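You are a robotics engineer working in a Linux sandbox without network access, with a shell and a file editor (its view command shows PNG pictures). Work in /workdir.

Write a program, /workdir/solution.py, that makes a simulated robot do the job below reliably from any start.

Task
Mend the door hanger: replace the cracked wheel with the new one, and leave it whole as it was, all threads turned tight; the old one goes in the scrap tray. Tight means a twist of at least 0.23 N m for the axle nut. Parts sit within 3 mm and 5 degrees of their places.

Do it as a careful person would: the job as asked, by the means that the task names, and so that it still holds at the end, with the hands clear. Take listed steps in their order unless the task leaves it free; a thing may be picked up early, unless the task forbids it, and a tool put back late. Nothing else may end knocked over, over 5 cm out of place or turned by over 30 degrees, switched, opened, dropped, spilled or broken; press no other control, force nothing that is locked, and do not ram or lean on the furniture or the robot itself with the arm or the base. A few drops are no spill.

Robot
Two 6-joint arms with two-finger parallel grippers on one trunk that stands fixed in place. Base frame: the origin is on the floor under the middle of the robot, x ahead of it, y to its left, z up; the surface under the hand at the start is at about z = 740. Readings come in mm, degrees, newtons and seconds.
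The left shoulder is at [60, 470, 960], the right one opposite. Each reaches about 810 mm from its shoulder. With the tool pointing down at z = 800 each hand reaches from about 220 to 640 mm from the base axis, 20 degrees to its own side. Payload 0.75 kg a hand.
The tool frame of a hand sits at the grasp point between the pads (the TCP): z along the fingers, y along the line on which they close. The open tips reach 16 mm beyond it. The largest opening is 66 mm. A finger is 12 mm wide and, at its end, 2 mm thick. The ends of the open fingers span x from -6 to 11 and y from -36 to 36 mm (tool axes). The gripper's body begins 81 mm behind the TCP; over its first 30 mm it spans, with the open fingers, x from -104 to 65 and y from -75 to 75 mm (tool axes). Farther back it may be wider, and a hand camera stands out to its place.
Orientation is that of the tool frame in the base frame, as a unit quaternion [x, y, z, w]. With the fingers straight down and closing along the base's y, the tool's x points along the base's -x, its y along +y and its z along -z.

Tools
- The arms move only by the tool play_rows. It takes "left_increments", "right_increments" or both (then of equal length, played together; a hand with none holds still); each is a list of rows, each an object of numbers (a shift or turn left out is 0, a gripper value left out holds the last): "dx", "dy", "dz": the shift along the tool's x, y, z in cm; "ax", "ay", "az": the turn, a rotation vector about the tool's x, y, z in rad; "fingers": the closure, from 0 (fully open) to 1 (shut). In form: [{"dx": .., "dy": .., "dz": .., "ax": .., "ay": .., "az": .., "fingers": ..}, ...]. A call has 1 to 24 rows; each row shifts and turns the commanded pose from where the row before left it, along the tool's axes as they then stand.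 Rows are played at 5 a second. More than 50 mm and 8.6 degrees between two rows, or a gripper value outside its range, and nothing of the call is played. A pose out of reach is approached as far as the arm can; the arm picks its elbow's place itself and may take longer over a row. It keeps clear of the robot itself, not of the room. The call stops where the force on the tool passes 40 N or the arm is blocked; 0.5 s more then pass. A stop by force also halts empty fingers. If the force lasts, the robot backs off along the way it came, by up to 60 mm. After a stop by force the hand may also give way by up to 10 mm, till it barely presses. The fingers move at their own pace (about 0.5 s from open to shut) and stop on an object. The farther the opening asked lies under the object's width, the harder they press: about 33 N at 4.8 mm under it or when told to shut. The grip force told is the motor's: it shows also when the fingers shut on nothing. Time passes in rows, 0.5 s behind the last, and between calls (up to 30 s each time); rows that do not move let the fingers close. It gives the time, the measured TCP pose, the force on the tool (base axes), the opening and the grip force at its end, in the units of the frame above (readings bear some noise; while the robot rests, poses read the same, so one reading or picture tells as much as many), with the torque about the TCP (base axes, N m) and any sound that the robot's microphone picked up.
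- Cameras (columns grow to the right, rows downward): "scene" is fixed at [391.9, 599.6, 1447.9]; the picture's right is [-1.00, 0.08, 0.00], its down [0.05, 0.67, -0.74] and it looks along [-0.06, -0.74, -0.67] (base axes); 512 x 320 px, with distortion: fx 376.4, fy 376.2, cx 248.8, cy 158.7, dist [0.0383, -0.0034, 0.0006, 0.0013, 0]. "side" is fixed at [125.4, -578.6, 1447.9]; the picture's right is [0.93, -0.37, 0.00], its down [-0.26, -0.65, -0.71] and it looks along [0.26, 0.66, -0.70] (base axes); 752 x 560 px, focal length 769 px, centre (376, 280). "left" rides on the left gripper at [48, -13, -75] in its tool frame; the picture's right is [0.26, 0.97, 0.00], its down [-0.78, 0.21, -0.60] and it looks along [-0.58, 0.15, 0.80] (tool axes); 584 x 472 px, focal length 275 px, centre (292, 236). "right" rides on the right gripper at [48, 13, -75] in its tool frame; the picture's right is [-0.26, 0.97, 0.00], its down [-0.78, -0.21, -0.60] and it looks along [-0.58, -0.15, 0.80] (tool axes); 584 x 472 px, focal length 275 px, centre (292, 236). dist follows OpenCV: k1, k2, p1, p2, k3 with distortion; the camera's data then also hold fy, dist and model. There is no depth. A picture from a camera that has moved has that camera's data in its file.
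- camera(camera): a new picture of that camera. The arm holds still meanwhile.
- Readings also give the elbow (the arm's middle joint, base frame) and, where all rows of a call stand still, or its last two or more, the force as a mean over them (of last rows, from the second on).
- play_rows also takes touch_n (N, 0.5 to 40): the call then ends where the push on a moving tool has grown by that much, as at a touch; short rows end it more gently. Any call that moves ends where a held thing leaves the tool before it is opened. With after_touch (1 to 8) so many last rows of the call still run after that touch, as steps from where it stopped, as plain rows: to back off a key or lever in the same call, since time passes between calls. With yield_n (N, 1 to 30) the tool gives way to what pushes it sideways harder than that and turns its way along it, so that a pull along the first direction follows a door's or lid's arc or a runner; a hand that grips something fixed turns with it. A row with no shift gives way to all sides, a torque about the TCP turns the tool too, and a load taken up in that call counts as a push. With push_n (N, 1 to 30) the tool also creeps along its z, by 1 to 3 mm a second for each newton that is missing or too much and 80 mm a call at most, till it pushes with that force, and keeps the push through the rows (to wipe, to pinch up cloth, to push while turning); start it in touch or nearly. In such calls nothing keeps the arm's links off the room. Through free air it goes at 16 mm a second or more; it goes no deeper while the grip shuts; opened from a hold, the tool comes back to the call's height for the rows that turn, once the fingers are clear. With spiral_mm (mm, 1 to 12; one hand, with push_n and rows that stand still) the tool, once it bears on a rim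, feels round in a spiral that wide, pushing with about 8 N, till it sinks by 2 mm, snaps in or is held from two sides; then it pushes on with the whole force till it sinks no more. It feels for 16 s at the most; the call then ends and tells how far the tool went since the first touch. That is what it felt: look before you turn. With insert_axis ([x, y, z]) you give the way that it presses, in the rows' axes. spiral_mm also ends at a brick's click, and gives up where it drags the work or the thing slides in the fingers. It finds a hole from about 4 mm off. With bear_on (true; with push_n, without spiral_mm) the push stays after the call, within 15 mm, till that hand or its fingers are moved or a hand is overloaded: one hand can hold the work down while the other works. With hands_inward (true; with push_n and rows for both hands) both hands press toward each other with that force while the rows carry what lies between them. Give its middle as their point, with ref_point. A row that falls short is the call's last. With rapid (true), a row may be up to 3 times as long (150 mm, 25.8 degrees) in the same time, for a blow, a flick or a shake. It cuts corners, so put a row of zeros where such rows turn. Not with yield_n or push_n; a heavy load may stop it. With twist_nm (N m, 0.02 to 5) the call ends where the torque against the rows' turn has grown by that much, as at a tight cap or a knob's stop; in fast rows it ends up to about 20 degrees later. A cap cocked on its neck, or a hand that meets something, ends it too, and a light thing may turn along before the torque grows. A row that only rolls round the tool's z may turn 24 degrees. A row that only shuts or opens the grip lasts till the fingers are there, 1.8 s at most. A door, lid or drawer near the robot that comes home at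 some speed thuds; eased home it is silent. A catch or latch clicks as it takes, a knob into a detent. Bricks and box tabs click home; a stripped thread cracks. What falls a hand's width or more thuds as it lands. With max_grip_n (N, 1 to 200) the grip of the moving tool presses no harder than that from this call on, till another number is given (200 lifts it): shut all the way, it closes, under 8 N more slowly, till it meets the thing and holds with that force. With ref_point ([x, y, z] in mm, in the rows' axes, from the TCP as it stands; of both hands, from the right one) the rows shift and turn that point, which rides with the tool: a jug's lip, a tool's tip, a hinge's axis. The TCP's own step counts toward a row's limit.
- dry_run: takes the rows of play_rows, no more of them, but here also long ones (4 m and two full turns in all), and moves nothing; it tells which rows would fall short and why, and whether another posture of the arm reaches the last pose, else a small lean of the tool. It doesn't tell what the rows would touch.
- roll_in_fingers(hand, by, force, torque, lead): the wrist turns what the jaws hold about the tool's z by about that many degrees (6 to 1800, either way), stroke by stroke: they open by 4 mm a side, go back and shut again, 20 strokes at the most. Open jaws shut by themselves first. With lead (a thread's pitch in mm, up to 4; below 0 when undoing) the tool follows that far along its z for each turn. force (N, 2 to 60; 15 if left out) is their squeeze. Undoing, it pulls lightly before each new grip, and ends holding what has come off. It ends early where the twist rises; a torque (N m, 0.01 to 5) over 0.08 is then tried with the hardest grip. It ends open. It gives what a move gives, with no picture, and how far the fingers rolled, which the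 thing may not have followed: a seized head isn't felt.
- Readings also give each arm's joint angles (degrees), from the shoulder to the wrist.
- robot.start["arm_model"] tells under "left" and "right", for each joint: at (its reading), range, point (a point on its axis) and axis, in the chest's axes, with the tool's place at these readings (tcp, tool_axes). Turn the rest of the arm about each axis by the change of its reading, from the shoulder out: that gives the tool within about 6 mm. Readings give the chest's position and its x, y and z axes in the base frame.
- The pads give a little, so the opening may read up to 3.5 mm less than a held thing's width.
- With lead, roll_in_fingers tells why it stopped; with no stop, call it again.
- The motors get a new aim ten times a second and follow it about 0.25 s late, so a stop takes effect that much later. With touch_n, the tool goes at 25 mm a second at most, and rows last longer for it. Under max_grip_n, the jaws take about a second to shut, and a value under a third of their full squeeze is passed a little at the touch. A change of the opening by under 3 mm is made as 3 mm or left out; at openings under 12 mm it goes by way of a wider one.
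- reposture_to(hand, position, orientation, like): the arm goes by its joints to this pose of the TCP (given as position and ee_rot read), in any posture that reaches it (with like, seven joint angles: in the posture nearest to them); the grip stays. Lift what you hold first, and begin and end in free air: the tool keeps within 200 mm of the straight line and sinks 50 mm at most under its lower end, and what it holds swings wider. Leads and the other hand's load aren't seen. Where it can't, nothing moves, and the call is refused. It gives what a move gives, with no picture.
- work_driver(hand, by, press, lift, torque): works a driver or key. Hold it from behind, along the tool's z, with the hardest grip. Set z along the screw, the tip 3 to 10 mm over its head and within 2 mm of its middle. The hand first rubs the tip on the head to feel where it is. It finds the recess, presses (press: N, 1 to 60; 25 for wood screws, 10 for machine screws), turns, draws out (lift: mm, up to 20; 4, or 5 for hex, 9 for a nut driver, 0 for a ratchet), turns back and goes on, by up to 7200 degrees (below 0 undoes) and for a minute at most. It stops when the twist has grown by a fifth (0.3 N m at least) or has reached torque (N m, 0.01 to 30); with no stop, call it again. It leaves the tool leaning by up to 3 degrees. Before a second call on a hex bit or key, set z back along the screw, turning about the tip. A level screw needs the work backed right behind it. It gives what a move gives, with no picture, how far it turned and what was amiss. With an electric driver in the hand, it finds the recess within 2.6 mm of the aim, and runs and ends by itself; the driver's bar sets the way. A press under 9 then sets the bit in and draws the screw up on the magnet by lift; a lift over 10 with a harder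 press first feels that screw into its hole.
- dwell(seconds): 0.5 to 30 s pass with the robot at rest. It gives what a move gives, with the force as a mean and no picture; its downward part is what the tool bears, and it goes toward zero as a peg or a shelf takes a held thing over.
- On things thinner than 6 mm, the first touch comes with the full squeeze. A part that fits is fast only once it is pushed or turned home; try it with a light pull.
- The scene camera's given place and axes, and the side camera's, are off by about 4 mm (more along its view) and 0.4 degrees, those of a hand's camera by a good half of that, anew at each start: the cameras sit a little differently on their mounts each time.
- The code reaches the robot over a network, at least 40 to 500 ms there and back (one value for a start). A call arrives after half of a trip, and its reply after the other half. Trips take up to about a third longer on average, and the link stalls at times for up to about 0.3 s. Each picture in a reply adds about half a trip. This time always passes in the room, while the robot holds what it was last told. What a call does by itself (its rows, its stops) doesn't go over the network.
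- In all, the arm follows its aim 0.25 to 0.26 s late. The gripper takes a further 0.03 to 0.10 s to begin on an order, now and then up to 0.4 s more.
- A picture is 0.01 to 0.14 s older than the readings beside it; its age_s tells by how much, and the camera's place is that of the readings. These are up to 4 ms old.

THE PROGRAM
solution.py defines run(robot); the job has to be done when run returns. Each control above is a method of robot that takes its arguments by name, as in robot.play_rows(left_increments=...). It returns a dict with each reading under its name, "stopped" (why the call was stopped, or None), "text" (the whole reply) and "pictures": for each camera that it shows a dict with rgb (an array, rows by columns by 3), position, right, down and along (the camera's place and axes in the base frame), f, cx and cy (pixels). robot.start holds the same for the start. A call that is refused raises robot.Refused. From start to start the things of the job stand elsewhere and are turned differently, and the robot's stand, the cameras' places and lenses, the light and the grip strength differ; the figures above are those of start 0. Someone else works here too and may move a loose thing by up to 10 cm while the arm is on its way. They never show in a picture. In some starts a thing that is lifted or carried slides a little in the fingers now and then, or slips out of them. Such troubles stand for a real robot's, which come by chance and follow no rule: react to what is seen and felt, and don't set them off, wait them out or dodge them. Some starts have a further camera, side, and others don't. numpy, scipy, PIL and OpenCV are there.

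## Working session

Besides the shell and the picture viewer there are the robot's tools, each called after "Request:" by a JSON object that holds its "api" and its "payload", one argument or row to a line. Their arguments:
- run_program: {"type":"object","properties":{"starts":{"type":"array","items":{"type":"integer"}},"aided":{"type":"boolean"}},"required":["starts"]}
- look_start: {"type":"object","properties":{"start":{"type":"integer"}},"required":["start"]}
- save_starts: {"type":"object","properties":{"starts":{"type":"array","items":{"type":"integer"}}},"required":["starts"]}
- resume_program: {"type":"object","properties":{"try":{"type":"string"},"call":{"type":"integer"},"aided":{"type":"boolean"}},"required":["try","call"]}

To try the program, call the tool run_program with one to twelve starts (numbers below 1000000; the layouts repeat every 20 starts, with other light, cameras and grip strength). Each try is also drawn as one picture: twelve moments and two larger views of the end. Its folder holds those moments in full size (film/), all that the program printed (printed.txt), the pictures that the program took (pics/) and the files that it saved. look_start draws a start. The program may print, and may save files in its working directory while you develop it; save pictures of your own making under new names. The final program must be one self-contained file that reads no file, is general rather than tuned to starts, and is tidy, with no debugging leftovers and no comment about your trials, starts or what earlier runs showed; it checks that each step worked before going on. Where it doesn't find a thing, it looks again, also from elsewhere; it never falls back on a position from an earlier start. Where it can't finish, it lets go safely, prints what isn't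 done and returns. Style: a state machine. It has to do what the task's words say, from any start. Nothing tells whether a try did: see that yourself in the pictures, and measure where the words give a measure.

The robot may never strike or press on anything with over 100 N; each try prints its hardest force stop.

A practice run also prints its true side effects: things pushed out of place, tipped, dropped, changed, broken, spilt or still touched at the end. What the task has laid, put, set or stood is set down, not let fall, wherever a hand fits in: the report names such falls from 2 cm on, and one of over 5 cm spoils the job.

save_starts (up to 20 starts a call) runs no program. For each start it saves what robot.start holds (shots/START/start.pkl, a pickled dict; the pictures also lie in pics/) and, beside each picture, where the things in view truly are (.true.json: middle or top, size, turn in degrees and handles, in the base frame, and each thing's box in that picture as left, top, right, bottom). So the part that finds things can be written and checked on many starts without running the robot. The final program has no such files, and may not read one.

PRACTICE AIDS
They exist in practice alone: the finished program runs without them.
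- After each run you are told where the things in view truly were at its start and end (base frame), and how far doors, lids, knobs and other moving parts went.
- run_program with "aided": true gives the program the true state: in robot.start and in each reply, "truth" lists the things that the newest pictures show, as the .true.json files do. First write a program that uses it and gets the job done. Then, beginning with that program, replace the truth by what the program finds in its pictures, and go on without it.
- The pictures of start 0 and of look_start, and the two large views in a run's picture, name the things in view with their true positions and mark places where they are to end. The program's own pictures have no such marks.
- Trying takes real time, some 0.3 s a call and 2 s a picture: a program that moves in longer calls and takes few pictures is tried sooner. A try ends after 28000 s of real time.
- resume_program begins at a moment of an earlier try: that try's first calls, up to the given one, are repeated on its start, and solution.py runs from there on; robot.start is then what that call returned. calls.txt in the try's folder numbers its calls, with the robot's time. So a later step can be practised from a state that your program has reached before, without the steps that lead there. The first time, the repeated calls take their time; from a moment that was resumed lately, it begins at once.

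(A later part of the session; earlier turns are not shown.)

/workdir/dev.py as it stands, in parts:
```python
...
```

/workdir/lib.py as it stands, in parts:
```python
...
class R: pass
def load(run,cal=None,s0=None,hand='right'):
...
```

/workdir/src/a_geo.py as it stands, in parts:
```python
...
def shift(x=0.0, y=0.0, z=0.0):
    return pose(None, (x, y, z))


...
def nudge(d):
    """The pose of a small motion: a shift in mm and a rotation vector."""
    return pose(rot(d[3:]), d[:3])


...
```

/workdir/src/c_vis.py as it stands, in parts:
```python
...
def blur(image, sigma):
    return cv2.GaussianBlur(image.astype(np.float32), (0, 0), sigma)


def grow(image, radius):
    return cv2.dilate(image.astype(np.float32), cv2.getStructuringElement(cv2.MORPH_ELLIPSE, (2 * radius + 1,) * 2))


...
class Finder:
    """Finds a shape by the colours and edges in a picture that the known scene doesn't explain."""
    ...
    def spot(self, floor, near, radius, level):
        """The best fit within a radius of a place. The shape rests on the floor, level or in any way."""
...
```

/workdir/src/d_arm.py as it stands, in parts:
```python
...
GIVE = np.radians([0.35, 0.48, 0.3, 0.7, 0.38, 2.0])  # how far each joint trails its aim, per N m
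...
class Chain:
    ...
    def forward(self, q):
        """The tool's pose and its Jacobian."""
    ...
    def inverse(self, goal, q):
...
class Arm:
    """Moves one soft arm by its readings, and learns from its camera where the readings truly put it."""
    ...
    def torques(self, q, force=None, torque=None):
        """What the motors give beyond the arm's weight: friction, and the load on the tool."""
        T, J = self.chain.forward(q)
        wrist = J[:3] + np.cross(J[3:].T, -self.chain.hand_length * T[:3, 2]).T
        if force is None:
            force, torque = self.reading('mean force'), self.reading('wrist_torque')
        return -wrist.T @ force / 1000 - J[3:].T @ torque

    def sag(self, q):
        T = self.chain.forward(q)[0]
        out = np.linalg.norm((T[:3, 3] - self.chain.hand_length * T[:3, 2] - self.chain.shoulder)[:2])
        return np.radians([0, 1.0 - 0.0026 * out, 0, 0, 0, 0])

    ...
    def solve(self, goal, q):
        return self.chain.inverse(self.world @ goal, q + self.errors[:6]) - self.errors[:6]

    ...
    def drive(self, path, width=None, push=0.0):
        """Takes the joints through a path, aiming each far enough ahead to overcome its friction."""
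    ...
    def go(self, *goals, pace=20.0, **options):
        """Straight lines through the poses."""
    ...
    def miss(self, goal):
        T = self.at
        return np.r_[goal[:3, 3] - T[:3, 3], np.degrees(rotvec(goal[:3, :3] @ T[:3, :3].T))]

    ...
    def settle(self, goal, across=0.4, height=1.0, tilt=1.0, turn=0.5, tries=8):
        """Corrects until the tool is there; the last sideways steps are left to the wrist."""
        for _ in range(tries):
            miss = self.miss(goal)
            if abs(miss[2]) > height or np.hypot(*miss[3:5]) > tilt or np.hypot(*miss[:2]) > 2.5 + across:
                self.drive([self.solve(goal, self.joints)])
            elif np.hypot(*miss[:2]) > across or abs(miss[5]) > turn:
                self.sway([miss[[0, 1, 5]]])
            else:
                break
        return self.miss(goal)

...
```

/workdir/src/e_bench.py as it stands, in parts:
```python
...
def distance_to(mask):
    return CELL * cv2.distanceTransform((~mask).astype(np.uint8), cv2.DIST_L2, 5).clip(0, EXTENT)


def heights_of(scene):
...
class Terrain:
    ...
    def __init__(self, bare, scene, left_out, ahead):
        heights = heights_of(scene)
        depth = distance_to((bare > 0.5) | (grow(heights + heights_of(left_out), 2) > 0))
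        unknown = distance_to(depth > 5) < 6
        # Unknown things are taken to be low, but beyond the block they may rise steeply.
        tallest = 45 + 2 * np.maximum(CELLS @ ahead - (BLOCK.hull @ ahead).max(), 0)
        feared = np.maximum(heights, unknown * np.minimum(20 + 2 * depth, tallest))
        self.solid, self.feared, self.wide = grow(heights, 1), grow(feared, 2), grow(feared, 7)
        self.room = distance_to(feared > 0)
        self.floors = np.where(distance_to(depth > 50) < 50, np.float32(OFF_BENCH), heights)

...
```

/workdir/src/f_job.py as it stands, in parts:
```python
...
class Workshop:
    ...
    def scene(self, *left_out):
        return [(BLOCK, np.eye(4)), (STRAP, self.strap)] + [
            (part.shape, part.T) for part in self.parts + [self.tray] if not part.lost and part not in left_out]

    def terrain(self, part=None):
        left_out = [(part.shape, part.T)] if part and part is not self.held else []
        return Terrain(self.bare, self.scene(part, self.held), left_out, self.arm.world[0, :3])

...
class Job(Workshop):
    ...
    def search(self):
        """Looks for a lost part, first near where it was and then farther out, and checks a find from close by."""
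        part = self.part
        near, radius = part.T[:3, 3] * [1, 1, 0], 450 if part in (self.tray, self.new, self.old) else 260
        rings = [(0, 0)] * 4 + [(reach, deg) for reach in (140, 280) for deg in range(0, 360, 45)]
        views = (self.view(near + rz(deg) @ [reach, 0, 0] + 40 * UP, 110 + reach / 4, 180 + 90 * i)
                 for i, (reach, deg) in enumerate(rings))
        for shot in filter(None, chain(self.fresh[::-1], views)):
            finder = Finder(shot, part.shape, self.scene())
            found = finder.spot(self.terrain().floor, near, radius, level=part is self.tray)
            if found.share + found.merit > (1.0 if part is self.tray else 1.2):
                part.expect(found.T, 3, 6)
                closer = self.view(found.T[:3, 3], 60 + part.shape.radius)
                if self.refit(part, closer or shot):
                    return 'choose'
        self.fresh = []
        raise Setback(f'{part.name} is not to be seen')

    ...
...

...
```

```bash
        """Brings the held part over its target, and there sees how it sits in the fingers."""
        part, arm, seen = self.held, self.arm, False
        for _ in range(5):
            terrain = self.terrain()
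            self.goal = self.placing(arm, self.hold, self.places(part, self.target, terrain, arm), terrain)[1]
            if self.goal is None:
                self.target = 'bench'
            elif seen and np.linalg.norm(arm.miss(self.goal)[[0, 1, 5]]) < 25:
                return 'fit' if self.target == 'seat' else 'set_down'
            else:
                self.travel(arm, shift(z=20) @ self.goal)
                shot, seen = self.look(), True
                if not self.refit_held(shot) or self.target == 'tray' and not self.refit(self.tray, shot):
                    self.target = 'bench'
        raise Setback(f'there is no place for {part.name}')

    def refit_held(self, shot):
        part, arm = self.held, self.arm
        if arm.width < part.width - 4:
            raise Dropped(f'{part.name} is not in the fingers')
        into = adjoint(pose(self.hold[:3, :3].T))
        part.cov = into @ spread((2, 0.3, 2), (1.5, 5, 2)) @ into.T
        found = self.refit(part, shot)
        self.hold, part.lost = inv(arm.at) @ part.T, False
        return found

    def set_down(self):
        """Lowers the part until it rests, and lets go."""
        arm = self.arm
        arm.go(shift(z=arm.at[2, 3] - self.goal[2, 3]) @ self.goal, shift(z=8) @ self.goal)
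        self.lower(self.goal)
        self.let_go((3, 3, 0.5), (1.5, 1.5, 8))
        return 'confirm'

    def lower(self, goal):
        """Goes down to just under a pose, and tells how far above it the hand came to rest."""
        for _ in range(3):
            before = self.arm.at[2, 3]
            self.arm.go(shift(z=-2) @ goal, pace=5)
            height = self.arm.at[2, 3]
            if height < goal[2, 3] + 0.5 or height > before - 0.5:
                break
        return height - goal[2, 3]

    def let_go(self, mm, deg):
        part, arm = self.held, self.arm
        arm.grip(part.opening)
        self.held, arm.load, self.fresh = None, 0.0, []
        part.expect(self.goal @ self.hold, mm, deg)

    def fit(self):
        """Threads the part over the studs and down onto its seat; a nut is started on its thread."""
        part, arm, goal = self.held, self.arm, self.goal
        underside = (goal @ self.hold)[2, 3] - part.half
        mouth = shift(z=(SHOULDER if underside < SHOULDER - 2 else STUD_TOP) - underside) @ goal
        over = shift(z=STUD_TOP + 5 - underside) @ goal
        arm.go(shift(z=arm.at[2, 3] - goal[2, 3]) @ goal, over)
        if underside < SHOULDER - 2:
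            arm.settle(over, across=1.0, height=3)
            arm.go(shift(z=4) @ mouth, pace=6)
        arm.settle(shift(z=4) @ mouth, height=2)
        if part in self.nuts:
            self.lower(goal)
            stud = (goal @ self.hold)[:3, 3]
            arm.go(*[turned(shift(z=-4) @ goal, rz(deg), stud) for deg in np.linspace(0, FIRST_TURN, 16)])
            self.goal = turned(goal, rz(FIRST_TURN), stud)
            self.let_go((0.7, 0.7, 1.5), (2, 2, 8))
            return 'confirm'
        self.feel_in(mouth)
        if self.lower(goal) > 2.5:
            raise Setback(f'{part.name} sticks above its seat')
        self.let_go((0.7, 0.7, 1.5), (1.5, 1.5, 2))
        return 'confirm'

    def feel_in(self, mouth):
        """Presses lightly and circles ever wider until the bore has taken the stud."""
        arm, turns = self.arm, np.radians(np.arange(0, 720, 45))
        for radius in (0, 1.0, 1.8, 2.6):
            if radius:
                x, y, *_, turn = arm.miss(mouth)
                width = radius * np.linspace(0.5, 1, len(turns))
                arm.sway(np.c_[x + width * np.cos(turns), y + width * np.sin(turns), turn + 0 * turns], push=7)
            if self.lower(shift(z=-5) @ mouth) < 2:
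                return
        raise Setback(f'{self.held.name} does not go onto the studs')

    def confirm(self):
        """Draws the hand back and sees whether the part lies as it was left."""
        self.travel(self.arm, shift(z=HOVER) @ self.arm.at)
        self.refit(self.part, self.look())
        return 'choose'

    def nut_grasp(self, nut, arm):
        """The hand's pose round a nut, on its stud's axis and on the flats nearest to the hand's present turn."""
        middle = np.r_[(self.strap @ nut.seat)[:2, 3], nut.T[2, 3]]
        yaw = yaw_of(arm.at) + wrap(yaw_of(nut.T) - yaw_of(arm.at), 60)
        grasp = arm.within_reach(pose(rz(yaw) @ DOWN, middle + (TIP - nut.half + 1.3) * UP), 8, middle)
        return shift(z=0.15 * tilt_of(grasp)) @ grasp

    def reach_nut(self, nut):
        arm = max(self.arms, key=lambda arm: min(arm.slack(nut.T @ pose(DOWN)), 20) + 5 * (arm is self.arm))
        self.travel(arm, shift(z=HOVER) @ self.nut_grasp(nut, arm))
        if not (self.refit(nut, self.look()) and self.threaded(nut)):
            return False
        self.fresh = []
        arm.go(shift(z=14) @ self.nut_grasp(nut, arm), width=nut.opening)
        arm.go(self.nut_grasp(nut, arm), pace=8)
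        return True

    def stroke(self, nut, deg, push=0.0, **options):
        """Takes a new grip as far back as the wrist allows and turns the nut by up to so much."""
        arm, sense = self.arm, np.sign(deg)
        arm.roll(-sense * 60 * ((STROKE_END + sense * arm.twist) // 60), width=nut.opening)
        self.close_on(nut, self.nut_grasp(nut, arm))
        if push:
            arm.rise(-push)
        before = arm.twist
        stopped = arm.roll(sense * min(abs(deg), STROKE_END - sense * before), **options)
        nut.T = shift(z=PITCH * (arm.twist - before) / 360) @ turned(nut.T, rz(arm.twist - before))
        return stopped

    def unscrew(self):
        """Runs a nut up its thread until a light pull takes it off."""
        nut = self.part
        if not self.reach_nut(nut):
            return 'choose'
        arm, nut.tight = self.arm, False

        def to_go():
            return 360 * (STUD_TOP + nut.half - nut.T[2, 3]) / PITCH

        while to_go() > 200:
            self.stroke(nut, to_go() - 170)
        self.stroke(nut, 360)
        nut.T[2, 3] = STUD_TOP + nut.half
        height = arm.at[2, 3]
        for _ in range(2):
            arm.rise(7, pace=4)
            if arm.at[2, 3] > height + 3:
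                nut.T[2, 3] += arm.at[2, 3] - height
                self.take_up(nut)
                self.helper = arm
                arm.rise(12, pace=6)
                return 'carry'
        arm.rise(-2)
        arm.grip(nut.opening)
        nut.expect(shift(z=-3) @ nut.T, (0.7, 0.7, 3), (1, 1, 10))
        return 'confirm'

    def screw(self):
        """Runs a nut down until the twist rises, and makes sure of the twist."""
        nut = self.part
        if not self.reach_nut(nut):
            return 'choose'
        arm, stopped = self.arm, False
        for turns_over in (0, 0, 0, 0, 0, 0, 0, 0, 0, 0, 0):
            above = self.off_seat(nut)[1]
            nut.T[2, 3] = max(nut.T[2, 3], nut.seat[2, 3])
            stopped = self.stroke(nut, -360, push=4 * (above > 7), pace=23 if above > 2.5 else 8, twist_nm=TIGHT)
            if stopped:
                break
        for _ in range(4 * stopped):
            arm.roll(-3, pace=1)
            nut.tight = arm.torque > TIGHT
            if nut.tight:
                break
        arm.grip(nut.opening)
        nut.expect(nut.T, (0.7, 0.7, 3), (1, 1, 10))
        return 'confirm'

    def inspect(self):
        """A last look at the tray and at the top of the hanger."""
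        for parts in ([self.tray, self.old], [self.plate, *self.nuts]):
            shot = self.view(parts[0].T[:3, 3], 90)
            for part in parts if shot else []:
                self.refit(part, shot)
        return 'choose' if self.undone() else 'finish'

    def undone(self):
        return ([f'{self.old.name} is not in {self.tray.name}'] * (not self.scrapped())
                + [f'{part.name} is not in its place' for part in self.parts[1:] if not self.seated(part)]
                + [f'{nut.name} is not turned tight' for nut in self.nuts if not nut.tight])

    def recover(self):
        """After a setback: frees the hand and goes on from how things are now."""
        arm, part = self.arm, self.held
        if part and arm.width < part.width - 4:
            part.T, part.lost = arm.at @ self.hold, True
            self.held, arm.load, self.fresh = None, 0.0, []
        if self.held:
            self.held.T = arm.at @ self.hold
            arm.rise(self.lift_of(part) + 4, pace=8)
            return 'carry'
        if arm.width > 3:
            arm.grip(arm.width + 10)
        return 'choose' if self.surveyed else 'survey'

    def give_up(self):
        print('Not done:', '; '.join(self.undone()))
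        return 'finish'

    def finish(self):
        for arm in list(self.out):
            self.retire(arm)
        return None


def run(robot):
    job, state = Job(robot), 'survey'
    while state:
        try:
            state = getattr(job, state)()
        except (Setback, robot.Refused) as setback:
            print(f'Setback in {state}: {setback}')
            job.setbacks += 1
            state = 'recover' if job.setbacks < 25 else 'give_up' if job.setbacks < 28 else None
E
python3 - <<'E'
s=open('/workdir/src/a_geo.py').read()
s=s.replace("import cv2\n","from itertools import chain, product, takewhile\n\nimport cv2\n")
open('/workdir/src/a_geo.py','w').write(s)
s=open('/workdir/src/d_arm.py').read()
a=s.index("        # Six joint offsets");b=s.index("    # ---- readings")
s=s[:a]+'''        self.forget()

    def forget(self):
        """Starts the estimate afresh: six joint offsets, then the world's place and turn in the base frame."""
        self.belief = np.r_[np.zeros(6), 0, 0, BENCH, 0]
        self.errors, self.cov, self.sightings = self.belief.copy(), np.diag(DOUBT ** 2), []

'''+s[b:]
s=s.replace("self.doubt","DOUBT").replace("STILL = ","DOUBT = np.r_[np.radians([1.0, 0.5, 0.5, 3, 3, 6]), 30, 30, 8, np.radians(10)]\nSTILL = ")
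s=s.replace('''    def learn(self, q, fit):
        self.sightings.append((q, fit))''','''    def move_world(self, T):
        """Puts the world's frame on the bench at a pose that is given in the present one."""
        T = self.world @ T
        self.belief[[6, 7, 9]] = self.errors[[6, 7, 9]] = *T[:2, 3], np.radians(yaw_of(T))

    def learn(self, seen, weight):
        """Takes in the world's pose as the camera sees it now."""
        self.sightings.append((self.joints, seen, weight))''')
s=s.replace('''            for joints, seen in self.sightings:
                T, slope = self.expect(joints)
                miss = motion(inv(T) @ seen.T)
                weighed = slope.T @ seen.info / (1 + (len(self.sightings) > 4) * (miss @ seen.info @ miss) / 40)''','''            for q, seen, weight in self.sightings:
                T, slope = self.expect(q)
                miss = motion(inv(T) @ seen)
                weighed = slope.T @ weight / (1 + (len(self.sightings) > 4) * (miss @ weight @ miss) / 40)''')
s=s.replace('''    def roll(self, deg, pace=23.0, **options):
        """Turns the last joint alone."""
        count = int(abs(deg) / pace) + 1
        return self.play([{'az': float(-np.radians(deg) / count)}] * count + [{'dz': 0.0}], **options)''','''    def roll(self, deg, pace=23.0, width=None, **options):
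        """Turns the last joint alone, after the fingers have gone to the width."""
        count = int(abs(deg) / pace) + 1
        rows = [] if width is None else [{'fingers': closure(width)}] + PAUSE
        return self.play(rows + [{'az': float(-np.radians(deg) / count)}] * count + PAUSE[:2], **options)''')
s=s.replace("rows + [{'dz': 0.0}] * 4","rows + PAUSE").replace("+ [{'dz': 0.0}] * 3","+ PAUSE")
s=s.replace("TIP = 16.0\n","TIP = 16.0\nPAUSE = [{'dz': 0.0}] * 4\n")
s=s.replace("        chain, q = self.chain, self.chain.zero.copy()","        links, q = self.chain, self.chain.zero.copy()")
a=s.index("        links, q =");b=s.index("    @property\n    def twist")
s=s[:a]+s[a:b].replace(" chain."," links.").replace("(chain.","(links.")+s[b:]
open('/workdir/src/d_arm.py','w').write(s)
E
cat > dev.py <<'E'


# ---- DEV
import pickle, time, traceback
np.set_printoptions(precision=2,suppress=True,linewidth=250)
LOG=[];DBG=[];LOOKS=[];JOB=[];T0=time.time()
def dbg(*a):
    DBG.append('[%d] '%(len(LOG)-1)+' '.join(str(round(float(x),2)) if isinstance(x,(float,np.floating)) else str(x) for x in a))
def say(*a): dbg(*a);print(DBG[-1])
class Rec:
    def __init__(s,robot): s.r=robot; s.start=robot.start; s.Refused=robot.Refused; s.last=robot.start; s.n=0; s.wait=0; LOG.append(('start',{},robot.start))
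    def __getattr__(s,n):
        def f(**k):
            t=time.time();r=getattr(s.r,n)(**k); s.wait+=time.time()-t; LOG.append((n,k,{a:b for a,b in r.items() if a!='pictures'}))
            if r.get('stopped'): dbg('STOPPED',r['stopped'])
            if n=='camera': s.n+=1
            s.last=r
            if len(LOG)>MAXCALLS: raise KeyboardInterrupt('calls')
            return r
        return f
MAXCALLS=2200
NAMES={id(OLD_WHEEL):'cracked wheel',id(NEW_WHEEL):'new wheel',id(COLLAR):'brass collar',id(PLATE):'cheek plate',id(NUT):'axle nut',id(TRAY):'scrap tray',id(BLOCK):'block',id(STRAP):'strap',id(HANGER):'hanger'}
def true_of(shape,T):
    r=JOB[0].robot;A=[t['centre'] for t in r.start.get('truth',[]) if t['name']=='cracked wheel']
    c=[(np.array(t['centre'])-[A[0][0],A[0][1],740],t['tilt']) for t in r.last.get('truth',[]) if t['name']==NAMES[id(shape)]] if A else []
    return min(c,key=lambda x:np.linalg.norm(x[0]-T[:3,3])) if c else None
def hook(cls,name,after=None,before=None):
    f=getattr(cls,name)
    def g(s,*a,**k):
        b=before(s,*a,**k) if before else None
        r=f(s,*a,**k)
        if after: after(s,r,b,*a,**k)
        return r
    setattr(cls,name,g)
for _n in 'survey search pick carry set_down fit confirm unscrew screw inspect recover give_up finish drag'.split():
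    if hasattr(Job,_n): hook(Job,_n,before=lambda s,n=_n:dbg('==',n,s.part and s.part.name,s.target,s.arm.hand,'t=%d'%(time.time()-T0)))
DEPTH=[0]
def _rec(kind,s,r,args):
    tr=true_of(s.shape,r.T)
    dbg('  ',kind,NAMES[id(s.shape)],'pic',s.shot.n,'share',r.share,'merit',r.merit,r.T[:3,3],'tilt',tilt_of(r.T),'yaw',yaw_of(r.T),*(('ERR',apply(r.T,s.shape.middle)-tr[0],tr[1]) if tr else ()))
    LOOKS.append(dict(kind=kind,n=s.shot.n,cam=s.shot.camera,meta=s.shot.meta,shape=NAMES[id(s.shape)],scene=[(NAMES[id(a)],T.copy()) for a,T in s.scene],args=args,T=r.T,share=r.share,merit=r.merit,truth=tr))
def _in(s,*a,**k): DEPTH[0]+=1
def _out(s,r,b,floor,near,radius,level):
    DEPTH[0]-=1;fl=getattr(getattr(floor,'__self__',None),'floors',None);_rec('spot',s,r,(None if fl is None else cv2.imencode('.png',(fl*10).astype(np.uint16))[1],near,radius,level))
hook(Finder,'spot',_out,_in)
hook(Finder,'track',lambda s,r,b,*a:DEPTH[0] or _rec('track',s,r,a))
def _shot(s,r,b,p): r.n=s.robot.n;r.meta=(s.hand,s.mount,s.width,np.copy(s.gains))
hook(Arm,'shot',_shot)
hook(Arm,'learn',lambda s,r,b,seen,w:dbg('   learn',s.hand,'pic',s.robot.n,'res',apply(inv(s.expect(s.joints)[0])@seen,[0,0,74])-[0,0,74],'moved',(s.at-b)[:3,3],np.degrees(s.errors[:6]),s.errors[6:9],np.degrees(s.errors[9])),lambda s,*a:s.at)
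hook(Workshop,'refit_strap',lambda s,r,b,sh:dbg('   strap',s.strap[:2,3],yaw_of(s.strap)))
hook(Arm,'settle',lambda s,r,b,*a,**k:dbg('   settled',len(LOG)-b,r),lambda s,*a,**k:len(LOG))
hook(Arm,'go',lambda s,r,b,*a,**k:dbg('   go',a[-1][:3,3],'miss',s.miss(a[-1]),'F',s.reading('mean force'),'w',s.width))
hook(Arm,'sway',lambda s,r,b,*a,**k:k and dbg('   sway',s.at[:3,3],'F',s.reading('mean force')))
hook(Arm,'roll',lambda s,r,b,d,**k:dbg('   roll',d,'twist',s.twist,'torque',s.torque,'w',s.width,s.at[:3,3],'F',s.reading('mean force')))
hook(Arm,'grip',lambda s,r,b,w:dbg('   grip',w,r,s.reading('gripper_force')))
hook(Workshop,'fly',lambda s,r,b,arm,g:dbg('   fly',arm.hand,g[:3,3],'yaw',yaw_of(g),'lean',tilt_of(g),'slack',arm.slack(g),'at',arm.at[:3,3]))
hook(Job,'best_grasp',lambda s,r,b,*a:dbg('   grasp',s.target,r[0],r[1] and (r[1].hand,r[2][:3,3],round(yaw_of(r[2])),round(tilt_of(r[2]))),'%.1fs'%(time.time()-b)),lambda *a:time.time())
hook(Job,'__init__',before=lambda s,r:JOB.append(s))
_run=run;_print=print
def print(*a): dbg('PRINT',*a);_print(*a)
def run(robot):
    robot=Rec(robot)
    try: _run(robot)
    except BaseException: print(traceback.format_exc()[-1500:])
    finally:
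        j=JOB[0];print('calls',len(LOG),'pics',robot.n,'real',int(time.time()-T0),'wait',int(robot.wait),'undone',j.undone())
        t=j.terrain();cv2.imwrite('map.png',np.dstack([j.bare*120,np.clip(t.feared*2,0,255),np.clip(t.floors*2,0,255)]).astype(np.uint8))
        pickle.dump(LOG,open('log.pkl','wb'));pickle.dump(LOOKS,open('looks.pkl','wb'));open('dbg.txt','w').write('\n'.join(DBG)+'\n')
E
sed -i 's/\[a-d\]_/[a-f]_/' lib.py
cat > mk.sh <<'E'
#!/bin/sh
cd /workdir; cat src/[a-z]_*.py dev.py "$@" > solution.py; python3 -c "import solution"
E
chmod +x mk.sh; echo "MAXCALLS=700" > x1.py; ./mk.sh x1.py; python3 -m pyflakes solution.py 2>&1 | head
```

```text
python3.13: No module named pyflakes
```

Request:
{"api": "run_program", "payload": {
  "starts": [3],
  "aided": true
}}

```text
start 3: the program ran to its end; ended at 2406 s after 700 calls; force stops 0; side effects: none; picture: runs/021_start3/film.png
truly, at the start (base frame, mm): new wheel middle [416.0, -343.0, 751.0], turned -125.0 degrees; cheek plate middle [520.0, -127.0, 818.0], turned -90.0 degrees; axle nut middle [520.0, -95.0, 826.0], turned -90.0 degrees; axle nut middle [520.0, -159.0, 826.0], turned -90.0 degrees; cracked wheel middle [520.0, -95.0, 794.0], turned -90.0 degrees; scrap top [334.0, 152.0, 744.0], turned -71.0 degrees; combination spanner middle [417.0, -112.0, 757.0], turned -64.0 degrees; spanner rest middle [416.0, -113.0, 747.0], turned -64.0 degrees; scrap tray middle [334.0, 152.0, 754.0], turned -71.0 degrees; hanger strap middle [520.0, -43.0, 801.0], turned -90.0 degrees; thumb nut middle [317.0, 292.0, 749.0], turned 0.0 degrees; star knob middle [390.0, 299.0, 754.0], turned 0.0 degrees; thick washer middle [320.0, 355.0, 744.0], turned 0.0 degrees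; brass liner middle [470.0, 309.0, 762.0], turned 0.0 degrees; nylon liner middle [398.0, -420.0, 748.0], turned -115.0 degrees; star knob middle [390.0, 379.0, 754.0], turned 0.0 degrees
truly, at the end (base frame, mm): new wheel middle [416.0, -343.0, 751.0], turned -125.0 degrees; cheek plate middle [520.0, -127.0, 818.0], turned -90.0 degrees; axle nut middle [520.0, -95.0, 826.0], turned -90.0 degrees; axle nut middle [520.0, -159.0, 830.0], turned 119.0 degrees; cracked wheel middle [520.0, -95.0, 794.0], turned -90.0 degrees; scrap top [334.0, 152.0, 744.0], turned -71.0 degrees; hanger strap middle [520.0, -43.0, 801.0], turned -90.0 degrees; combination spanner middle [417.0, -112.0, 757.0], turned -64.0 degrees; spanner rest middle [416.0, -113.0, 747.0], turned -64.0 degrees; bolt guide middle [530.0, -410.0, 751.0], turned -84.0 degrees; leaflet middle [763.0, 19.0, 873.0], turned -98.0 degrees; nylon liner middle [398.0, -420.0, 748.0], turned -115.0 degrees; star knob middle [390.0, 379.0, 754.0], turned 0.0 degrees; thick washer middle [320.0, 355.0, 744.0], turned 0.0 degrees; thumb nut middle [317.0, 292.0, 749.0], turned 0.0 degrees; thick washer middle [320.0, 415.0, 744.0], turned 0.0 degrees
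Setback in search: the scrap tray is not to be seen
Setback in search: the scrap tray is not to be seen
Setback in search: the scrap tray is not to be seen
Setback in search: the scrap tray is not to be seen
Setback in search: the scrap tray is not to be seen
Setback in search: the scrap tray is not to be seen
Setback in search: the scrap tray is not to be seen
Setback in search: the scrap tray is not to be seen
Setback in search: the scrap tray is not to be seen
Setback in search: the scrap tray is not to be seen
Setback in search: the scrap tray is not to be seen
Setback in search: the scrap tray is not to be seen
Setback in search: the scrap tray is not to be seen
last):
  File "solution.py", line 1673, in run
    try: _run(robot)
         ~~~~^^^^^^^
  File "solution.py", line 1606, in run
    state = getattr(job, state)()
  File "solution.py", line 1641, in g
    r=f(s,*a,**k)
  File "solution.py", line 1527, in unscrew
    self.stroke(nut, to_go() - 170)
    ~~~~~~~~~~~^^^^^^^^^^^^^^^^^^^^
  File "solution.py", line 1508, in stroke
    self.close_on(nut, self.nut_grasp(nut, arm))
    ~~~~~~~~~~~~~^^^^^^^^^^^^^^^^^^^^^^^^^^^^^^^
  File "solution.py", line 1383, in close_on
    if np.linalg.norm(self.arm.settle(grasp, across=0.7, turn=2, tries=6)[:3]) > 3:
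                      ~~~~~~~~~~~~~~~^^^^^^^^^^^^^^^^^^^^^^^^^^^^^^^^^^^^
  File "solution.py", line 1641, in g
    r=f(s,*a,**k)
  File "solution.py", line 890, in settle
    self.sway([miss[[0, 1, 5]]])
    ~~~~~~~~~^^^^^^^^^^^^^^^^^^^
  File "solution.py", line 1641, in g
    r=f(s,*a,**k)
  File "solution.py", line 881, in sway
    self.drive([q + np.r_[0, 0, 0, step] for step in steps], **options)
    ~~~~~~~~~~^^^^^^^^^^^^^^^^^^^^^^^^^^^^^^^^^^^^^^^^^^^^^^^^^^^^^^^^^
  File "solution.py", line 847, in drive
    self.play(rows + PAUSE)
    ~~~~~~~~~^^^^^^^^^^^^^^
  File "solution.py", line 820, in play
    reply = self.robot.play_rows(**{f'{self.hand}_increments': rows[first:first + 24]}, **options)
  File "solution.py", line 1628, in f
    if len(LOG)>MAXCALLS: raise KeyboardInterrupt('calls')
                          ^^^^^^^^^^^^^^^^^^^^^^^^^^^^^^^^
KeyboardInterrupt: calls

calls 701 pics 287 real 1391 wait 1043 undone ['the cracked wheel is not in the scrap tray', 'the new wheel is not in its place', "the post's nut is not in its place", 'the axle nut is not turned tight', "the post's nut is not turned tight"]
```

```bash
cd /workdir && head -60 runs/021_start3/dbg.txt | cut -c1-220; tail -50 runs/021_start3/dbg.txt | cut -c1-200
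```

```text
[0] == survey None None right t=0
[3]    spot hanger pic 3 share 0.96 merit 0.46 [ 537.22 -114.01    4.03] tilt 2.73 yaw -7.33
[4]    fly right [-201.76 -290.03  310.  ] yaw 7.33 lean 0.0 slack 218.07 at [-201.63 -291.97  313.89]
[6]    fly left [-33.9  191.56 183.64] yaw 178.71 lean 18.0 slack 37.39 at [-34.45 190.17 182.58]
[7]    spot hanger pic 4 share 0.98 merit 0.6 [-18.48   1.75  15.44] tilt 4.12 yaw 7.79
[7]    learn left pic 4 res [-0.    0.04 -0.01] moved [ -1.2  -12.36  -2.36] [ 0.11  0.06  0.05 -2.82  2.15 -2.12] [512.45 -86.2  739.49] -1.89
[7]    strap [0. 0.] -0.0
[9]    fly left [-19.26 185.19 175.42] yaw 100.63 lean 12.0 slack 51.93 at [-17.61 186.46 175.8 ]
[10]    track hanger pic 5 share 1.0 merit 0.24 [-0.38 -1.56  0.49] tilt 0.12 yaw 0.03
[10]    learn left pic 5 res [ 0.03 -0.07 -0.25] moved [0.5  1.06 0.08] [ 0.22  0.06  0.06 -3.5   2.28  0.43] [519.79 -85.51 739.28] 0.41
[10]    strap [0. 0.] -0.0
[11]    fly left [-16.76 184.31 163.68] yaw -0.62 lean 12.0 slack 52.75 at [-18.57 184.82 160.25]
[12]    track hanger pic 6 share 0.93 merit 0.42 [-0.13  0.07 -0.12] tilt 0.16 yaw 0.04
[12]    learn left pic 6 res [-0.   -0.09  0.33] moved [1.01 0.15 0.11] [ 0.2  -0.1  -0.05 -3.23  2.76  0.38] [517.68 -85.52 741.01] 0.43
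[12]    strap [0. 0.] -0.0
[13]    fly left [-14.83 182.73 151.95] yaw -79.38 lean 12.0 slack 54.35 at [-14.2  183.33 153.4 ]
[14]    track hanger pic 7 share 0.97 merit 0.55 [ 0.23 -0.1   0.15] tilt 0.15 yaw 0.04
[14]    learn left pic 7 res [0.14 0.03 0.38] moved [-0.17  0.11 -0.2 ] [ 0.21  0.02 -0.02 -3.28  2.56  0.48] [518.47 -85.79 740.01] 0.52
[14]    strap [0. 0.] -0.0
[16]    fly left [-214.21  463.81  309.99] yaw -0.52 lean 0.0 slack 218.05 at [-216.29  464.5   311.79]
[18]    fly right [-10.11 -39.08 189.29] yaw -179.84 lean 6.0 slack 40.09 at [ -7.89 -38.49 188.53]
[19]    spot hanger pic 8 share 0.94 merit 0.68 [-7.99 23.54  0.52] tilt 1.67 yaw 0.75
[19]    learn right pic 8 res [-0.08 -0.    0.01] moved [ 5.27  1.42 -0.54] [-0.05  0.03  0.03  0.74  1.44  0.53] [522.18 -91.68 739.58] -7.2
[19]    strap [-0.05  0.15] 0.02
[20]    fly right [ -8.81 -38.64 177.35] yaw 99.85 lean 6.0 slack 41.51 at [-10.08 -39.34 175.96]
[21]    track hanger pic 9 share 0.99 merit 0.56 [-2.8  -1.56 -0.02] tilt 0.18 yaw 0.05
[21]    learn right pic 9 res [-0.23 -0.24  0.06] moved [2.08 1.72 0.07] [-0.17  0.03 -0.04  1.19  1.42 -6.65] [515.45 -91.37 739.9 ] -0.19
[21]    strap [-0.02 -0.21] 0.02
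[22]    fly right [ -8.78 -36.76 165.42] yaw 0.15 lean 6.0 slack 45.7 at [ -8.61 -36.9  168.41]
[23]    track hanger pic 10 share 0.98 merit 0.6 [-0.52 -0.17 -0.05] tilt 0.17 yaw 0.01
[23]    learn right pic 10 res [-0.25 -0.12  0.24] moved [1.09 0.25 0.3 ] [-0.18 -0.53 -0.68  1.26  2.85 -6.34] [512.95 -92.64 748.18] -0.49
[23]    strap [ 0.05 -0.23] 0.03
[24]    fly right [ -7.74 -36.05 153.49] yaw -80.13 lean 6.0 slack 48.21 at [ -7.56 -35.33 156.51]
[25]    track hanger pic 11 share 0.98 merit 0.42 [0.02 0.44 0.48] tilt 0.22 yaw 0.04
[25]    learn right pic 11 res [-0.01  0.18  0.26] moved [ 0.05 -0.09 -0.06] [-0.18 -0.51 -0.64  1.29  2.79 -6.4 ] [512.82 -92.49 747.78] -0.43
[25]    strap [-0.47 -0.26] -0.23
[25] == search the new wheel None right t=45
[25]    spot new wheel pic 11 share 0.77 merit 0.42 [-100.86  -17.43   23.8 ] tilt 63.63 yaw -157.89 ERR [  3.12 230.57  12.76] 0
[25]    spot new wheel pic 10 share 0.86 merit 0.42 [106.8   29.11  21.89] tilt 51.65 yaw 149.24 ERR [210.78 277.13  10.91] 0
[26]    fly right [ 77.08   7.22 104.79] yaw -82.12 lean 24.0 slack 27.88 at [ 76.91   8.37 105.88]
[27]    learn right pic 12 res [-0.35  0.26 -0.12] moved [ 0.14 -1.54 -0.34] [-0.19 -0.16 -0.53  1.38  2.29 -7.13] [513.09 -91.52 744.09] 0.26
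[27]    strap [-0.3  -0.26] -0.14
[27]    track new wheel pic 12 share 0.77 merit 0.38 [112.3   28.28  26.28] tilt 66.46 yaw 156.75 ERR [216.29 276.3   15.31] 0
[27] == search the scrap tray None right t=51
[27]    spot scrap tray pic 12 share 0.0 merit 0.0 [-128.    -38.82    7.44] tilt 3.21 yaw 158.47
[27]    spot scrap tray pic 11 share 0.08 merit -0.15 [ -76.87 -304.3    -1.88] tilt 7.29 yaw 163.81
[27]    spot scrap tray pic 10 share 0.0 merit 0.0 [214.29 249.24   0.  ] tilt 0.0 yaw 52.88
[27]    spot scrap tray pic 9 share 0.31 merit 0.04 [-183.4   121.17    6.98] tilt 5.16 yaw 5.64
[27]    spot scrap tray pic 8 share 0.0 merit 0.02 [-143.9   397.74   -5.8 ] tilt 3.64 yaw -31.28
[27]    spot scrap tray pic 7 share 0.23 merit -0.03 [182.4  229.61   0.75] tilt 4.38 yaw 85.06
[27]    spot scrap tray pic 6 share 0.25 merit -0.09 [173.23 175.6   -1.37] tilt 8.04 yaw 86.09
[27]    spot scrap tray pic 5 share 0.39 merit 0.01 [206.67 182.12  11.91] tilt 1.51 yaw 8.75
[27]    spot scrap tray pic 4 share 0.75 merit 0.06 [-188.1   247.2    -1.13] tilt 2.03 yaw 108.99
[29]    fly right [-17.62 -14.58 147.6 ] yaw -179.38 lean 12.0 slack 64.95 at [-17.34 -17.56 146.88]
[30]    learn right pic 13 res [ 0.25 -0.08 -0.09] moved [-0.05 -0.51 -0.05] [-0.2  -0.24  0.09  1.47  1.8  -7.09] [512.13 -91.61 741.68] 0.2
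[30]    strap [0.2  0.05] 0.07
[30]    spot scrap tray pic 13 share 0.02 merit -0.05 [-177.58  131.31   16.36] tilt 7.98 yaw -99.93
[32]    fly right [-17.59 -14.62 147.6 ] yaw -100.62 lean 12.0 slack 66.28 at [-17.36 -14.05 153.1 ]
[33]    learn right pic 14 res [-0.18 -0.15 -0.13] moved [-0.    0.19  0.07] [-0.2  -0.19  0.03  1.43  1.83 -7.15] [512.3  -91.75 741.5 ] 0.27
[33]    strap [-0.6   0.08] -0.27
[683]    settled 3 [ 0.2   0.11  0.12  0.02  0.02 -0.2 ]
[684]    grip 0 16.0 33.0
[685]    roll 329.61 twist 168.01 torque 0.01 w 16.0 [ -0.33 -64.14 100.75] F [-2.96 -1.88  1.71]
[686]    roll -300.0 twist -131.9 torque 0.03 w 27.0 [  0.78 -64.79 100.66] F [6.16 4.38 1.25]
[692]    settled 6 [ 1.09  0.66  2.34  0.1  -0.08  0.1 ]
[693]    grip 0 16.0 33.1
[694]    roll 300.29 twist 167.8 torque 0.05 w 16.0 [ -2.7  -65.02  99.83] F [13.54  9.84  9.1 ]
[695]    roll -300.0 twist -131.9 torque 0.04 w 26.9 [ -3.87 -65.06  98.71] F [-6.   -2.82  3.18]
[696]    settled 1 [-0.3  -0.16 -0.44  0.29 -0.14  0.04]
[697]    grip 0 16.0 32.8
[698]    roll 300.21 twist 167.71 torque 0.05 w 16.0 [  0.97 -64.01 103.72] F [10.32  8.27 10.46]
[699]    roll -300.0 twist -131.9 torque 0.02 w 27.0 [  1.68 -65.01 102.8 ] F [-6.98 -4.81  0.99]
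[700] PRINT last):
  File "solution.py", line 1673, in run
    try: _run(robot)
         ~~~~^^^^^^^
  File "solution.py", line 1606, in run
    state = getattr(job, state)()
  File "solution.py", line 1641, in g
    r=f(s,*a,**k)
  File "solution.py", line 1527, in unscrew
    self.stroke(nut, to_go() - 170)
    ~~~~~~~~~~~^^^^^^^^^^^^^^^^^^^^
  File "solution.py", line 1508, in stroke
    self.close_on(nut, self.nut_grasp(nut, arm))
    ~~~~~~~~~~~~~^^^^^^^^^^^^^^^^^^^^^^^^^^^^^^^
  File "solution.py", line 1383, in close_on
    if np.linalg.norm(self.arm.settle(grasp, across=0.7, turn=2, tries=6)[:3]) > 3:
                      ~~~~~~~~~~~~~~~^^^^^^^^^^^^^^^^^^^^^^^^^^^^^^^^^^^^
  File "solution.py", line 1641, in g
    r=f(s,*a,**k)
  File "solution.py", line 890, in settle
    self.sway([miss[[0, 1, 5]]])
    ~~~~~~~~~^^^^^^^^^^^^^^^^^^^
  File "solution.py", line 1641, in g
    r=f(s,*a,**k)
  File "solution.py", line 881, in sway
    self.drive([q + np.r_[0, 0, 0, step] for step in steps], **options)
    ~~~~~~~~~~^^^^^^^^^^^^^^^^^^^^^^^^^^^^^^^^^^^^^^^^^^^^^^^^^^^^^^^^^
  File "solution.py", line 847, in drive
    self.play(rows + PAUSE)
    ~~~~~~~~~^^^^^^^^^^^^^^
  File "solution.py", line 820, in play
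    reply = self.robot.play_rows(**{f'{self.hand}_increments': rows[first:first + 24]}, **options)
  File "solution.py", line 1628, in f
    if len(LOG)>MAXCALLS: raise KeyboardInterrupt('calls')
                          ^^^^^^^^^^^^^^^^^^^^^^^^^^^^^^^^
KeyboardInterrupt: calls

[700] PRINT calls 701 pics 287 real 1391 wait 1043 undone ['the cracked wheel is not in the scrap tray', 'the new wheel is not in its place', "the post's nut is not in its place", 'the axle nut is not
```

View /workdir/runs/021_start3/map.png

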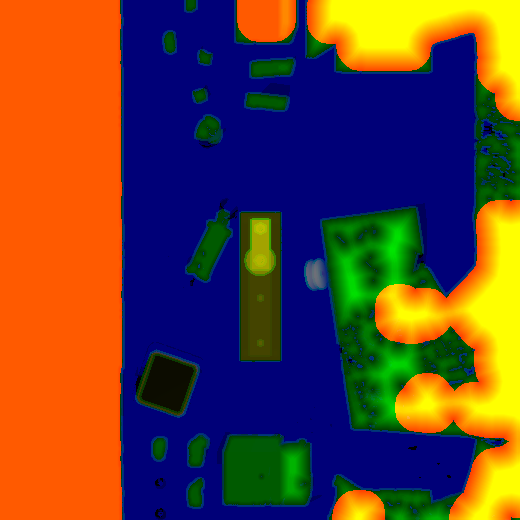

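```bash
cd /workdir && cat > t14.py <<'E'
from lib import *
L=pickle.load(open('runs/021_start3/log.pkl','rb'));r=R();r.start=L[0][2];st=dict(r.start);a=Arm(r,'right',st)
cmd=None
for i,(n,k,rep) in enumerate(L[1:],1):
    if n!='play_rows': continue
    q0=a.joints
    st.update({'right_mean force':rep['right_wrist_force']},**rep)
    if 'right_increments' not in k or i<670: continue
    q=a.joints;t=a.torques(q)
    if cmd is None: cmd=a.chain.forward(q+a.sag(q)+GIVE*t)[0];qc=q+a.sag(q)+GIVE*t;continue
    for row in k['right_increments']: cmd=cmd@nudge(np.array([row.get(x,0) for x in ('dx','dy','dz','ax','ay','az')])*[10,10,10,1,1,1])
    qn=a.chain.inverse(cmd,q)
    print(i,len(k['right_increments']),'dcmd',np.degrees(qn-qc)[:5],'dq',np.degrees(q-q0)[:5],'tau',t[:5],'tau_cmd',((qn-q-a.sag(q))/GIVE)[:5]);qc=qn
E
python3 t14.py
```

```text
676 3 dcmd [ 0. -0.  0. -0. -0.] dq [ 0.04  0.03 -0.08 -0.02  0.01] tau [ 0.2   1.7  -0.88  0.05 -0.17] tau_cmd [ 0.16  1.81 -0.63  0.04 -0.18]
678 6 dcmd [-0.43  1.32  4.2   0.02 -4.98] dq [-0.26  1.28  3.38  0.09 -4.62] tau [-0.35  1.91  1.3   0.06 -0.27] tau_cmd [-0.33  1.9   2.11 -0.06 -1.14]
679 6 dcmd [ 0.07  0.93  1.26 -0.13 -2.26] dq [-0.04  0.92  1.41 -0.02 -2.39] tau [-0.21  1.81  1.26  0.11 -0.27] tau_cmd [-0.02  1.91  1.59 -0.22 -0.79]
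680 13 dcmd [-0.   -0.06  0.11 -0.02 -0.13] dq [-0.43 -0.04  0.11 -0.27 -0.08] tau [ 0.67  3.24  1.62 -0.05 -0.39] tau_cmd [ 1.19  1.87  1.6   0.13 -0.95]
681 5 dcmd [ 0.35 -2.38 -0.96  0.28  0.3 ] dq [ 0.75 -0.09 -0.61  0.28  0.09] tau [ 0.14 -2.36 -1.58  0.04  0.27] tau_cmd [ 0.05 -2.9   0.42  0.13 -0.39]
682 5 dcmd [-0.44  1.73  1.26 -0.12 -0.19] dq [-0.31  0.03  0.63  0.09 -0.08] tau [-0.15  0.28  0.99  0.06 -0.32] tau_cmd [-0.31  0.63  2.5  -0.17 -0.67]
683 5 dcmd [ 0.05 -0.47 -0.34 -0.24 -0.13] dq [ 0.01 -0.02 -0.03 -0.18 -0.02] tau [-0.13  0.37 -1.31 -0.05  0.12] tau_cmd [-0.19 -0.3   1.44 -0.26 -0.97]
684 5 dcmd [ 0.  0. -0. -0.  0.] dq [ 0.    0.03 -0.08 -0.1   0.01] tau [ 0.13  0.97 -0.68 -0.1   0.23] tau_cmd [-0.19 -0.36  1.71 -0.12 -1.01]
685 17 dcmd [ 0.01 -0.01  0.01 -0.03 -0.01] dq [ 0.01 -0.24  0.24  0.07 -0.14] tau [-0.1   1.48  0.47  0.1   0.26] tau_cmd [-0.2   0.12  0.94 -0.26 -0.65]
686 21 dcmd [-0.01  0.02 -0.04  0.05  0.03] dq [-0.05  0.    0.01 -0.2  -0.18] tau [-0.   -0.18  0.71 -0.05 -0.26] tau_cmd [-0.1   0.16  0.77  0.1  -0.09]
687 5 dcmd [-0.   -0.25 -0.26  0.41  0.33] dq [-0.    0.   -0.28  0.12  0.42] tau [-0.01  0.19 -1.38  0.09  0.29] tau_cmd [-0.09 -0.36  0.83  0.51 -0.34]
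688 5 dcmd [ 0.09  0.95 -0.14  0.15  0.18] dq [-0.02  0.01 -0.    0.42 -0.12] tau [-0.11  1.13  0.83  0.03 -0.32] tau_cmd [0.23 1.59 0.39 0.13 0.44]
689 5 dcmd [ 0.04 -0.87 -0.31 -0.2   0.44] dq [-0.    0.02 -0.42 -0.01  0.78] tau [ 0.03  0.14 -0.8  -0.07 -0.26] tau_cmd [ 0.34 -0.24  0.75 -0.15 -0.45]
690 5 dcmd [ 0.11  0.95  0.83 -0.26 -0.5 ] dq [ 0.06  0.07  0.63 -0.13 -0.67] tau [ 0.26  1.1   1.17 -0.08 -0.27] tau_cmd [ 0.49  1.59  1.44 -0.34 -0.01]
691 5 dcmd [-0.09 -0.86 -0.41 -0.16 -0.25] dq [ 0.03  0.   -0.51 -0.18  0.08] tau [-0.03  0.53 -0.91 -0.06 -0.24] tau_cmd [ 0.17 -0.19  1.78 -0.31 -0.89]
692 5 dcmd [-0.11  0.7   0.74  0.14  0.3 ] dq [-0.02  0.04  0.72  0.01 -0.28] tau [-0.15  1.63  0.86 -0.04  0.21] tau_cmd [-0.1   1.18  1.83 -0.12  0.64]
693 5 dcmd [ 0.  0. -0. -0.  0.] dq [-0.04  0.   -0.02 -0.01 -0.03] tau [ 0.01  2.53  2.14  0.03 -0.17] tau_cmd [ 0.01  1.18  1.89 -0.1   0.71]
694 16 dcmd [ 0.01 -0.02  0.04 -0.05 -0.03] dq [ 0.14 -0.26  0.27 -0.1   0.2 ] tau [-0.08  3.33  3.66  0.05 -0.34] tau_cmd [-0.35  1.66  1.11 -0.02  0.11]
695 21 dcmd [-0.01  0.02 -0.04  0.05  0.03] dq [-0.03  0.14 -0.04  0.3   0.24] tau [-0.66  2.04  0.17  0.02 -0.21] tau_cmd [-0.29  1.42  1.11 -0.39 -0.45]
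696 5 dcmd [-0.01  0.06 -1.3  -0.19  0.33] dq [-0.04  0.38 -1.52 -0.31  0.78] tau [-0.05  2.01 -1.23 -0.07  0.28] tau_cmd [-0.21  0.75  1.87 -0.22 -1.66]
697 5 dcmd [-0.  0.  0. -0. -0.] dq [ 0.01  0.01 -0.02 -0.    0.08] tau [-0.25  2.47 -0.1   0.09  0.2 ] tau_cmd [-0.23  0.72  1.94 -0.22 -1.87]
698 16 dcmd [ 0.01 -0.02  0.04 -0.05 -0.03] dq [-0.03 -0.32  0.4  -0.1  -0.61] tau [-0.41  4.22  3.61 -0.02 -0.44] tau_cmd [-0.11  1.33  0.76 -0.15 -0.35]
699 21 dcmd [-0.01  0.02 -0.04  0.05  0.03] dq [-0.13  0.04  0.11  0.01 -0.2 ] tau [-0.06  1.5  -0.11 -0.09  0.26] tau_cmd [ 0.22  1.3   0.24 -0.1   0.25]
700 5 dcmd [ 0.02 -1.06 -0.02  0.64  0.31] dq [-0.02 -0.    0.11  0.5   0.2 ] tau [-0.03 -1.6   0.47  0.06 -0.28] tau_cmd [ 0.35 -0.9  -0.18  0.11  0.52]
```

```bash
cd /workdir && grep -n "^\[67[4-9]\]\|^\[680\]" runs/021_start3/dbg.txt | cut -c1-200; python3 - <<'E'
s=open('src/e_bench.py').read()
s=s.replace('''        depth = distance_to((bare > 0.5) | (grow(heights + heights_of(left_out), 2) > 0))
''','''        known = (bare > 0.5) | (grow(heights + heights_of(left_out), 2) > 0)
        depth = distance_to(known & (distance_to(distance_to(blur(known, 1.5) < 0.5) > 14) < 30))
''').replace("distance_to(depth > 50) < 50","distance_to(depth > 70) < 70")
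open('src/e_bench.py','w').write(s)
s=open('src/d_arm.py').read()
s=s.replace('''            miss = self.miss(goal)
            if abs(miss[2]) > height or np.hypot(*miss[3:5]) > tilt or np.hypot(*miss[:2]) > 2.5 + across:
                self.drive([self.solve(goal, self.joints)])
            elif np.hypot(*miss[:2]) > across or abs(miss[5]) > turn:''','''            miss = self.miss(goal)
            off = miss / (1 + 0.1 * attempt)
            if abs(off[2]) > height or np.hypot(*off[3:5]) > tilt or np.hypot(*off[:2]) > 2.5 + across:
                self.drive([self.solve(goal, self.joints)])
            elif np.hypot(*off[:2]) > across or abs(off[5]) > turn:''').replace("        for _ in range(tries):","        for attempt in range(tries):")
open('src/d_arm.py','w').write(s)
s=open('src/f_job.py').read()
s=s.replace('''        for shot in filter(None, chain(self.fresh[::-1], views)):
            finder = Finder(shot, part.shape, self.scene())
            found = finder.spot(self.terrain().floor, near, radius, level=part is self.tray)
            if found.share + found.merit > (1.0 if part is self.tray else 1.2):''','''        for count, shot in enumerate(filter(None, chain(self.fresh[::-1], views)), -len(self.fresh)):
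            finder = Finder(shot, part.shape, self.scene())
            found = finder.spot(self.terrain().floor, near, radius, level=part is self.tray)
            if found.share + found.merit > (1.0 if part is self.tray else 1.5 if count < 2 else 1.35):''')
s=s.replace("width=nut.opening)\n        self.close_on","width=nut.opening + 4)\n        self.close_on")
s=s.replace('''        arm.go(shift(z=14) @ self.nut_grasp(nut, arm), width=nut.opening)
''','''        arm.go(shift(z=14) @ self.nut_grasp(nut, arm), width=nut.opening + 4)
        arm.settle(shift(z=14) @ self.nut_grasp(nut, arm), across=1.5, height=4, turn=5)
''')
s=s.replace("across=0.7, turn=2, tries=6","across=0.8, turn=2")
open('src/f_job.py','w').write(s)
s=open('dev.py').read()
s=s.replace("if len(LOG)>MAXCALLS:","if len(LOG)>MAXCALLS or s.n>MAXPICS or JOB[0].setbacks>MAXSET:").replace("MAXCALLS=2200","MAXCALLS=2200;MAXPICS=150;MAXSET=10")
open('dev.py','w').write(s)
E
echo "MAXCALLS=900;MAXPICS=70;MAXSET=3" > x1.py; ./mk.sh x1.py
```

```text
753:[674]    fly left [-213.45  465.71  304.96] yaw -0.9 lean 0.0 slack 218.05 at [-215.63  464.19  305.84]
754:[676]    fly right [ -0.2  -63.92 144.3 ] yaw 0.05 lean 0.0 slack 41.47 at [ -0.75 -61.33 144.56]
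755:[677]    learn right pic 287 res [-0.24 -0.33  0.02] moved [ 0.02 -0.01  0.  ] [-0.2   0.17 -0.21  1.48  1.86 -7.13] [512.25 -91.49 739.07] 0.23
756:[677]    strap [-0.26 -0.14] 0.06
757:[677]    track axle nut pic 287 share 1.0 merit 0.68 [ -0.13 -64.15  86.36] tilt 0.61 yaw -0.16 ERR [-0.13 -0.15  0.36] 0
758:[678]    go [ -0.19 -64.13 113.66] miss [ 0.16 -0.39 -1.27 -0.01 -0.09 -0.09] F [2.55 2.47 4.56] w 27.0
759:[679]    go [ -0.19 -64.13  99.66] miss [ 0.14  0.14  0.73 -0.02 -0.03  0.03] F [2.76 2.28 4.29] w 27.0
760:[680]    roll -120.0 twist -161.39 torque 0.06 w 27.0 [  2.25 -68.48  98.75] F [ 1.48 -0.58  6.73]
```

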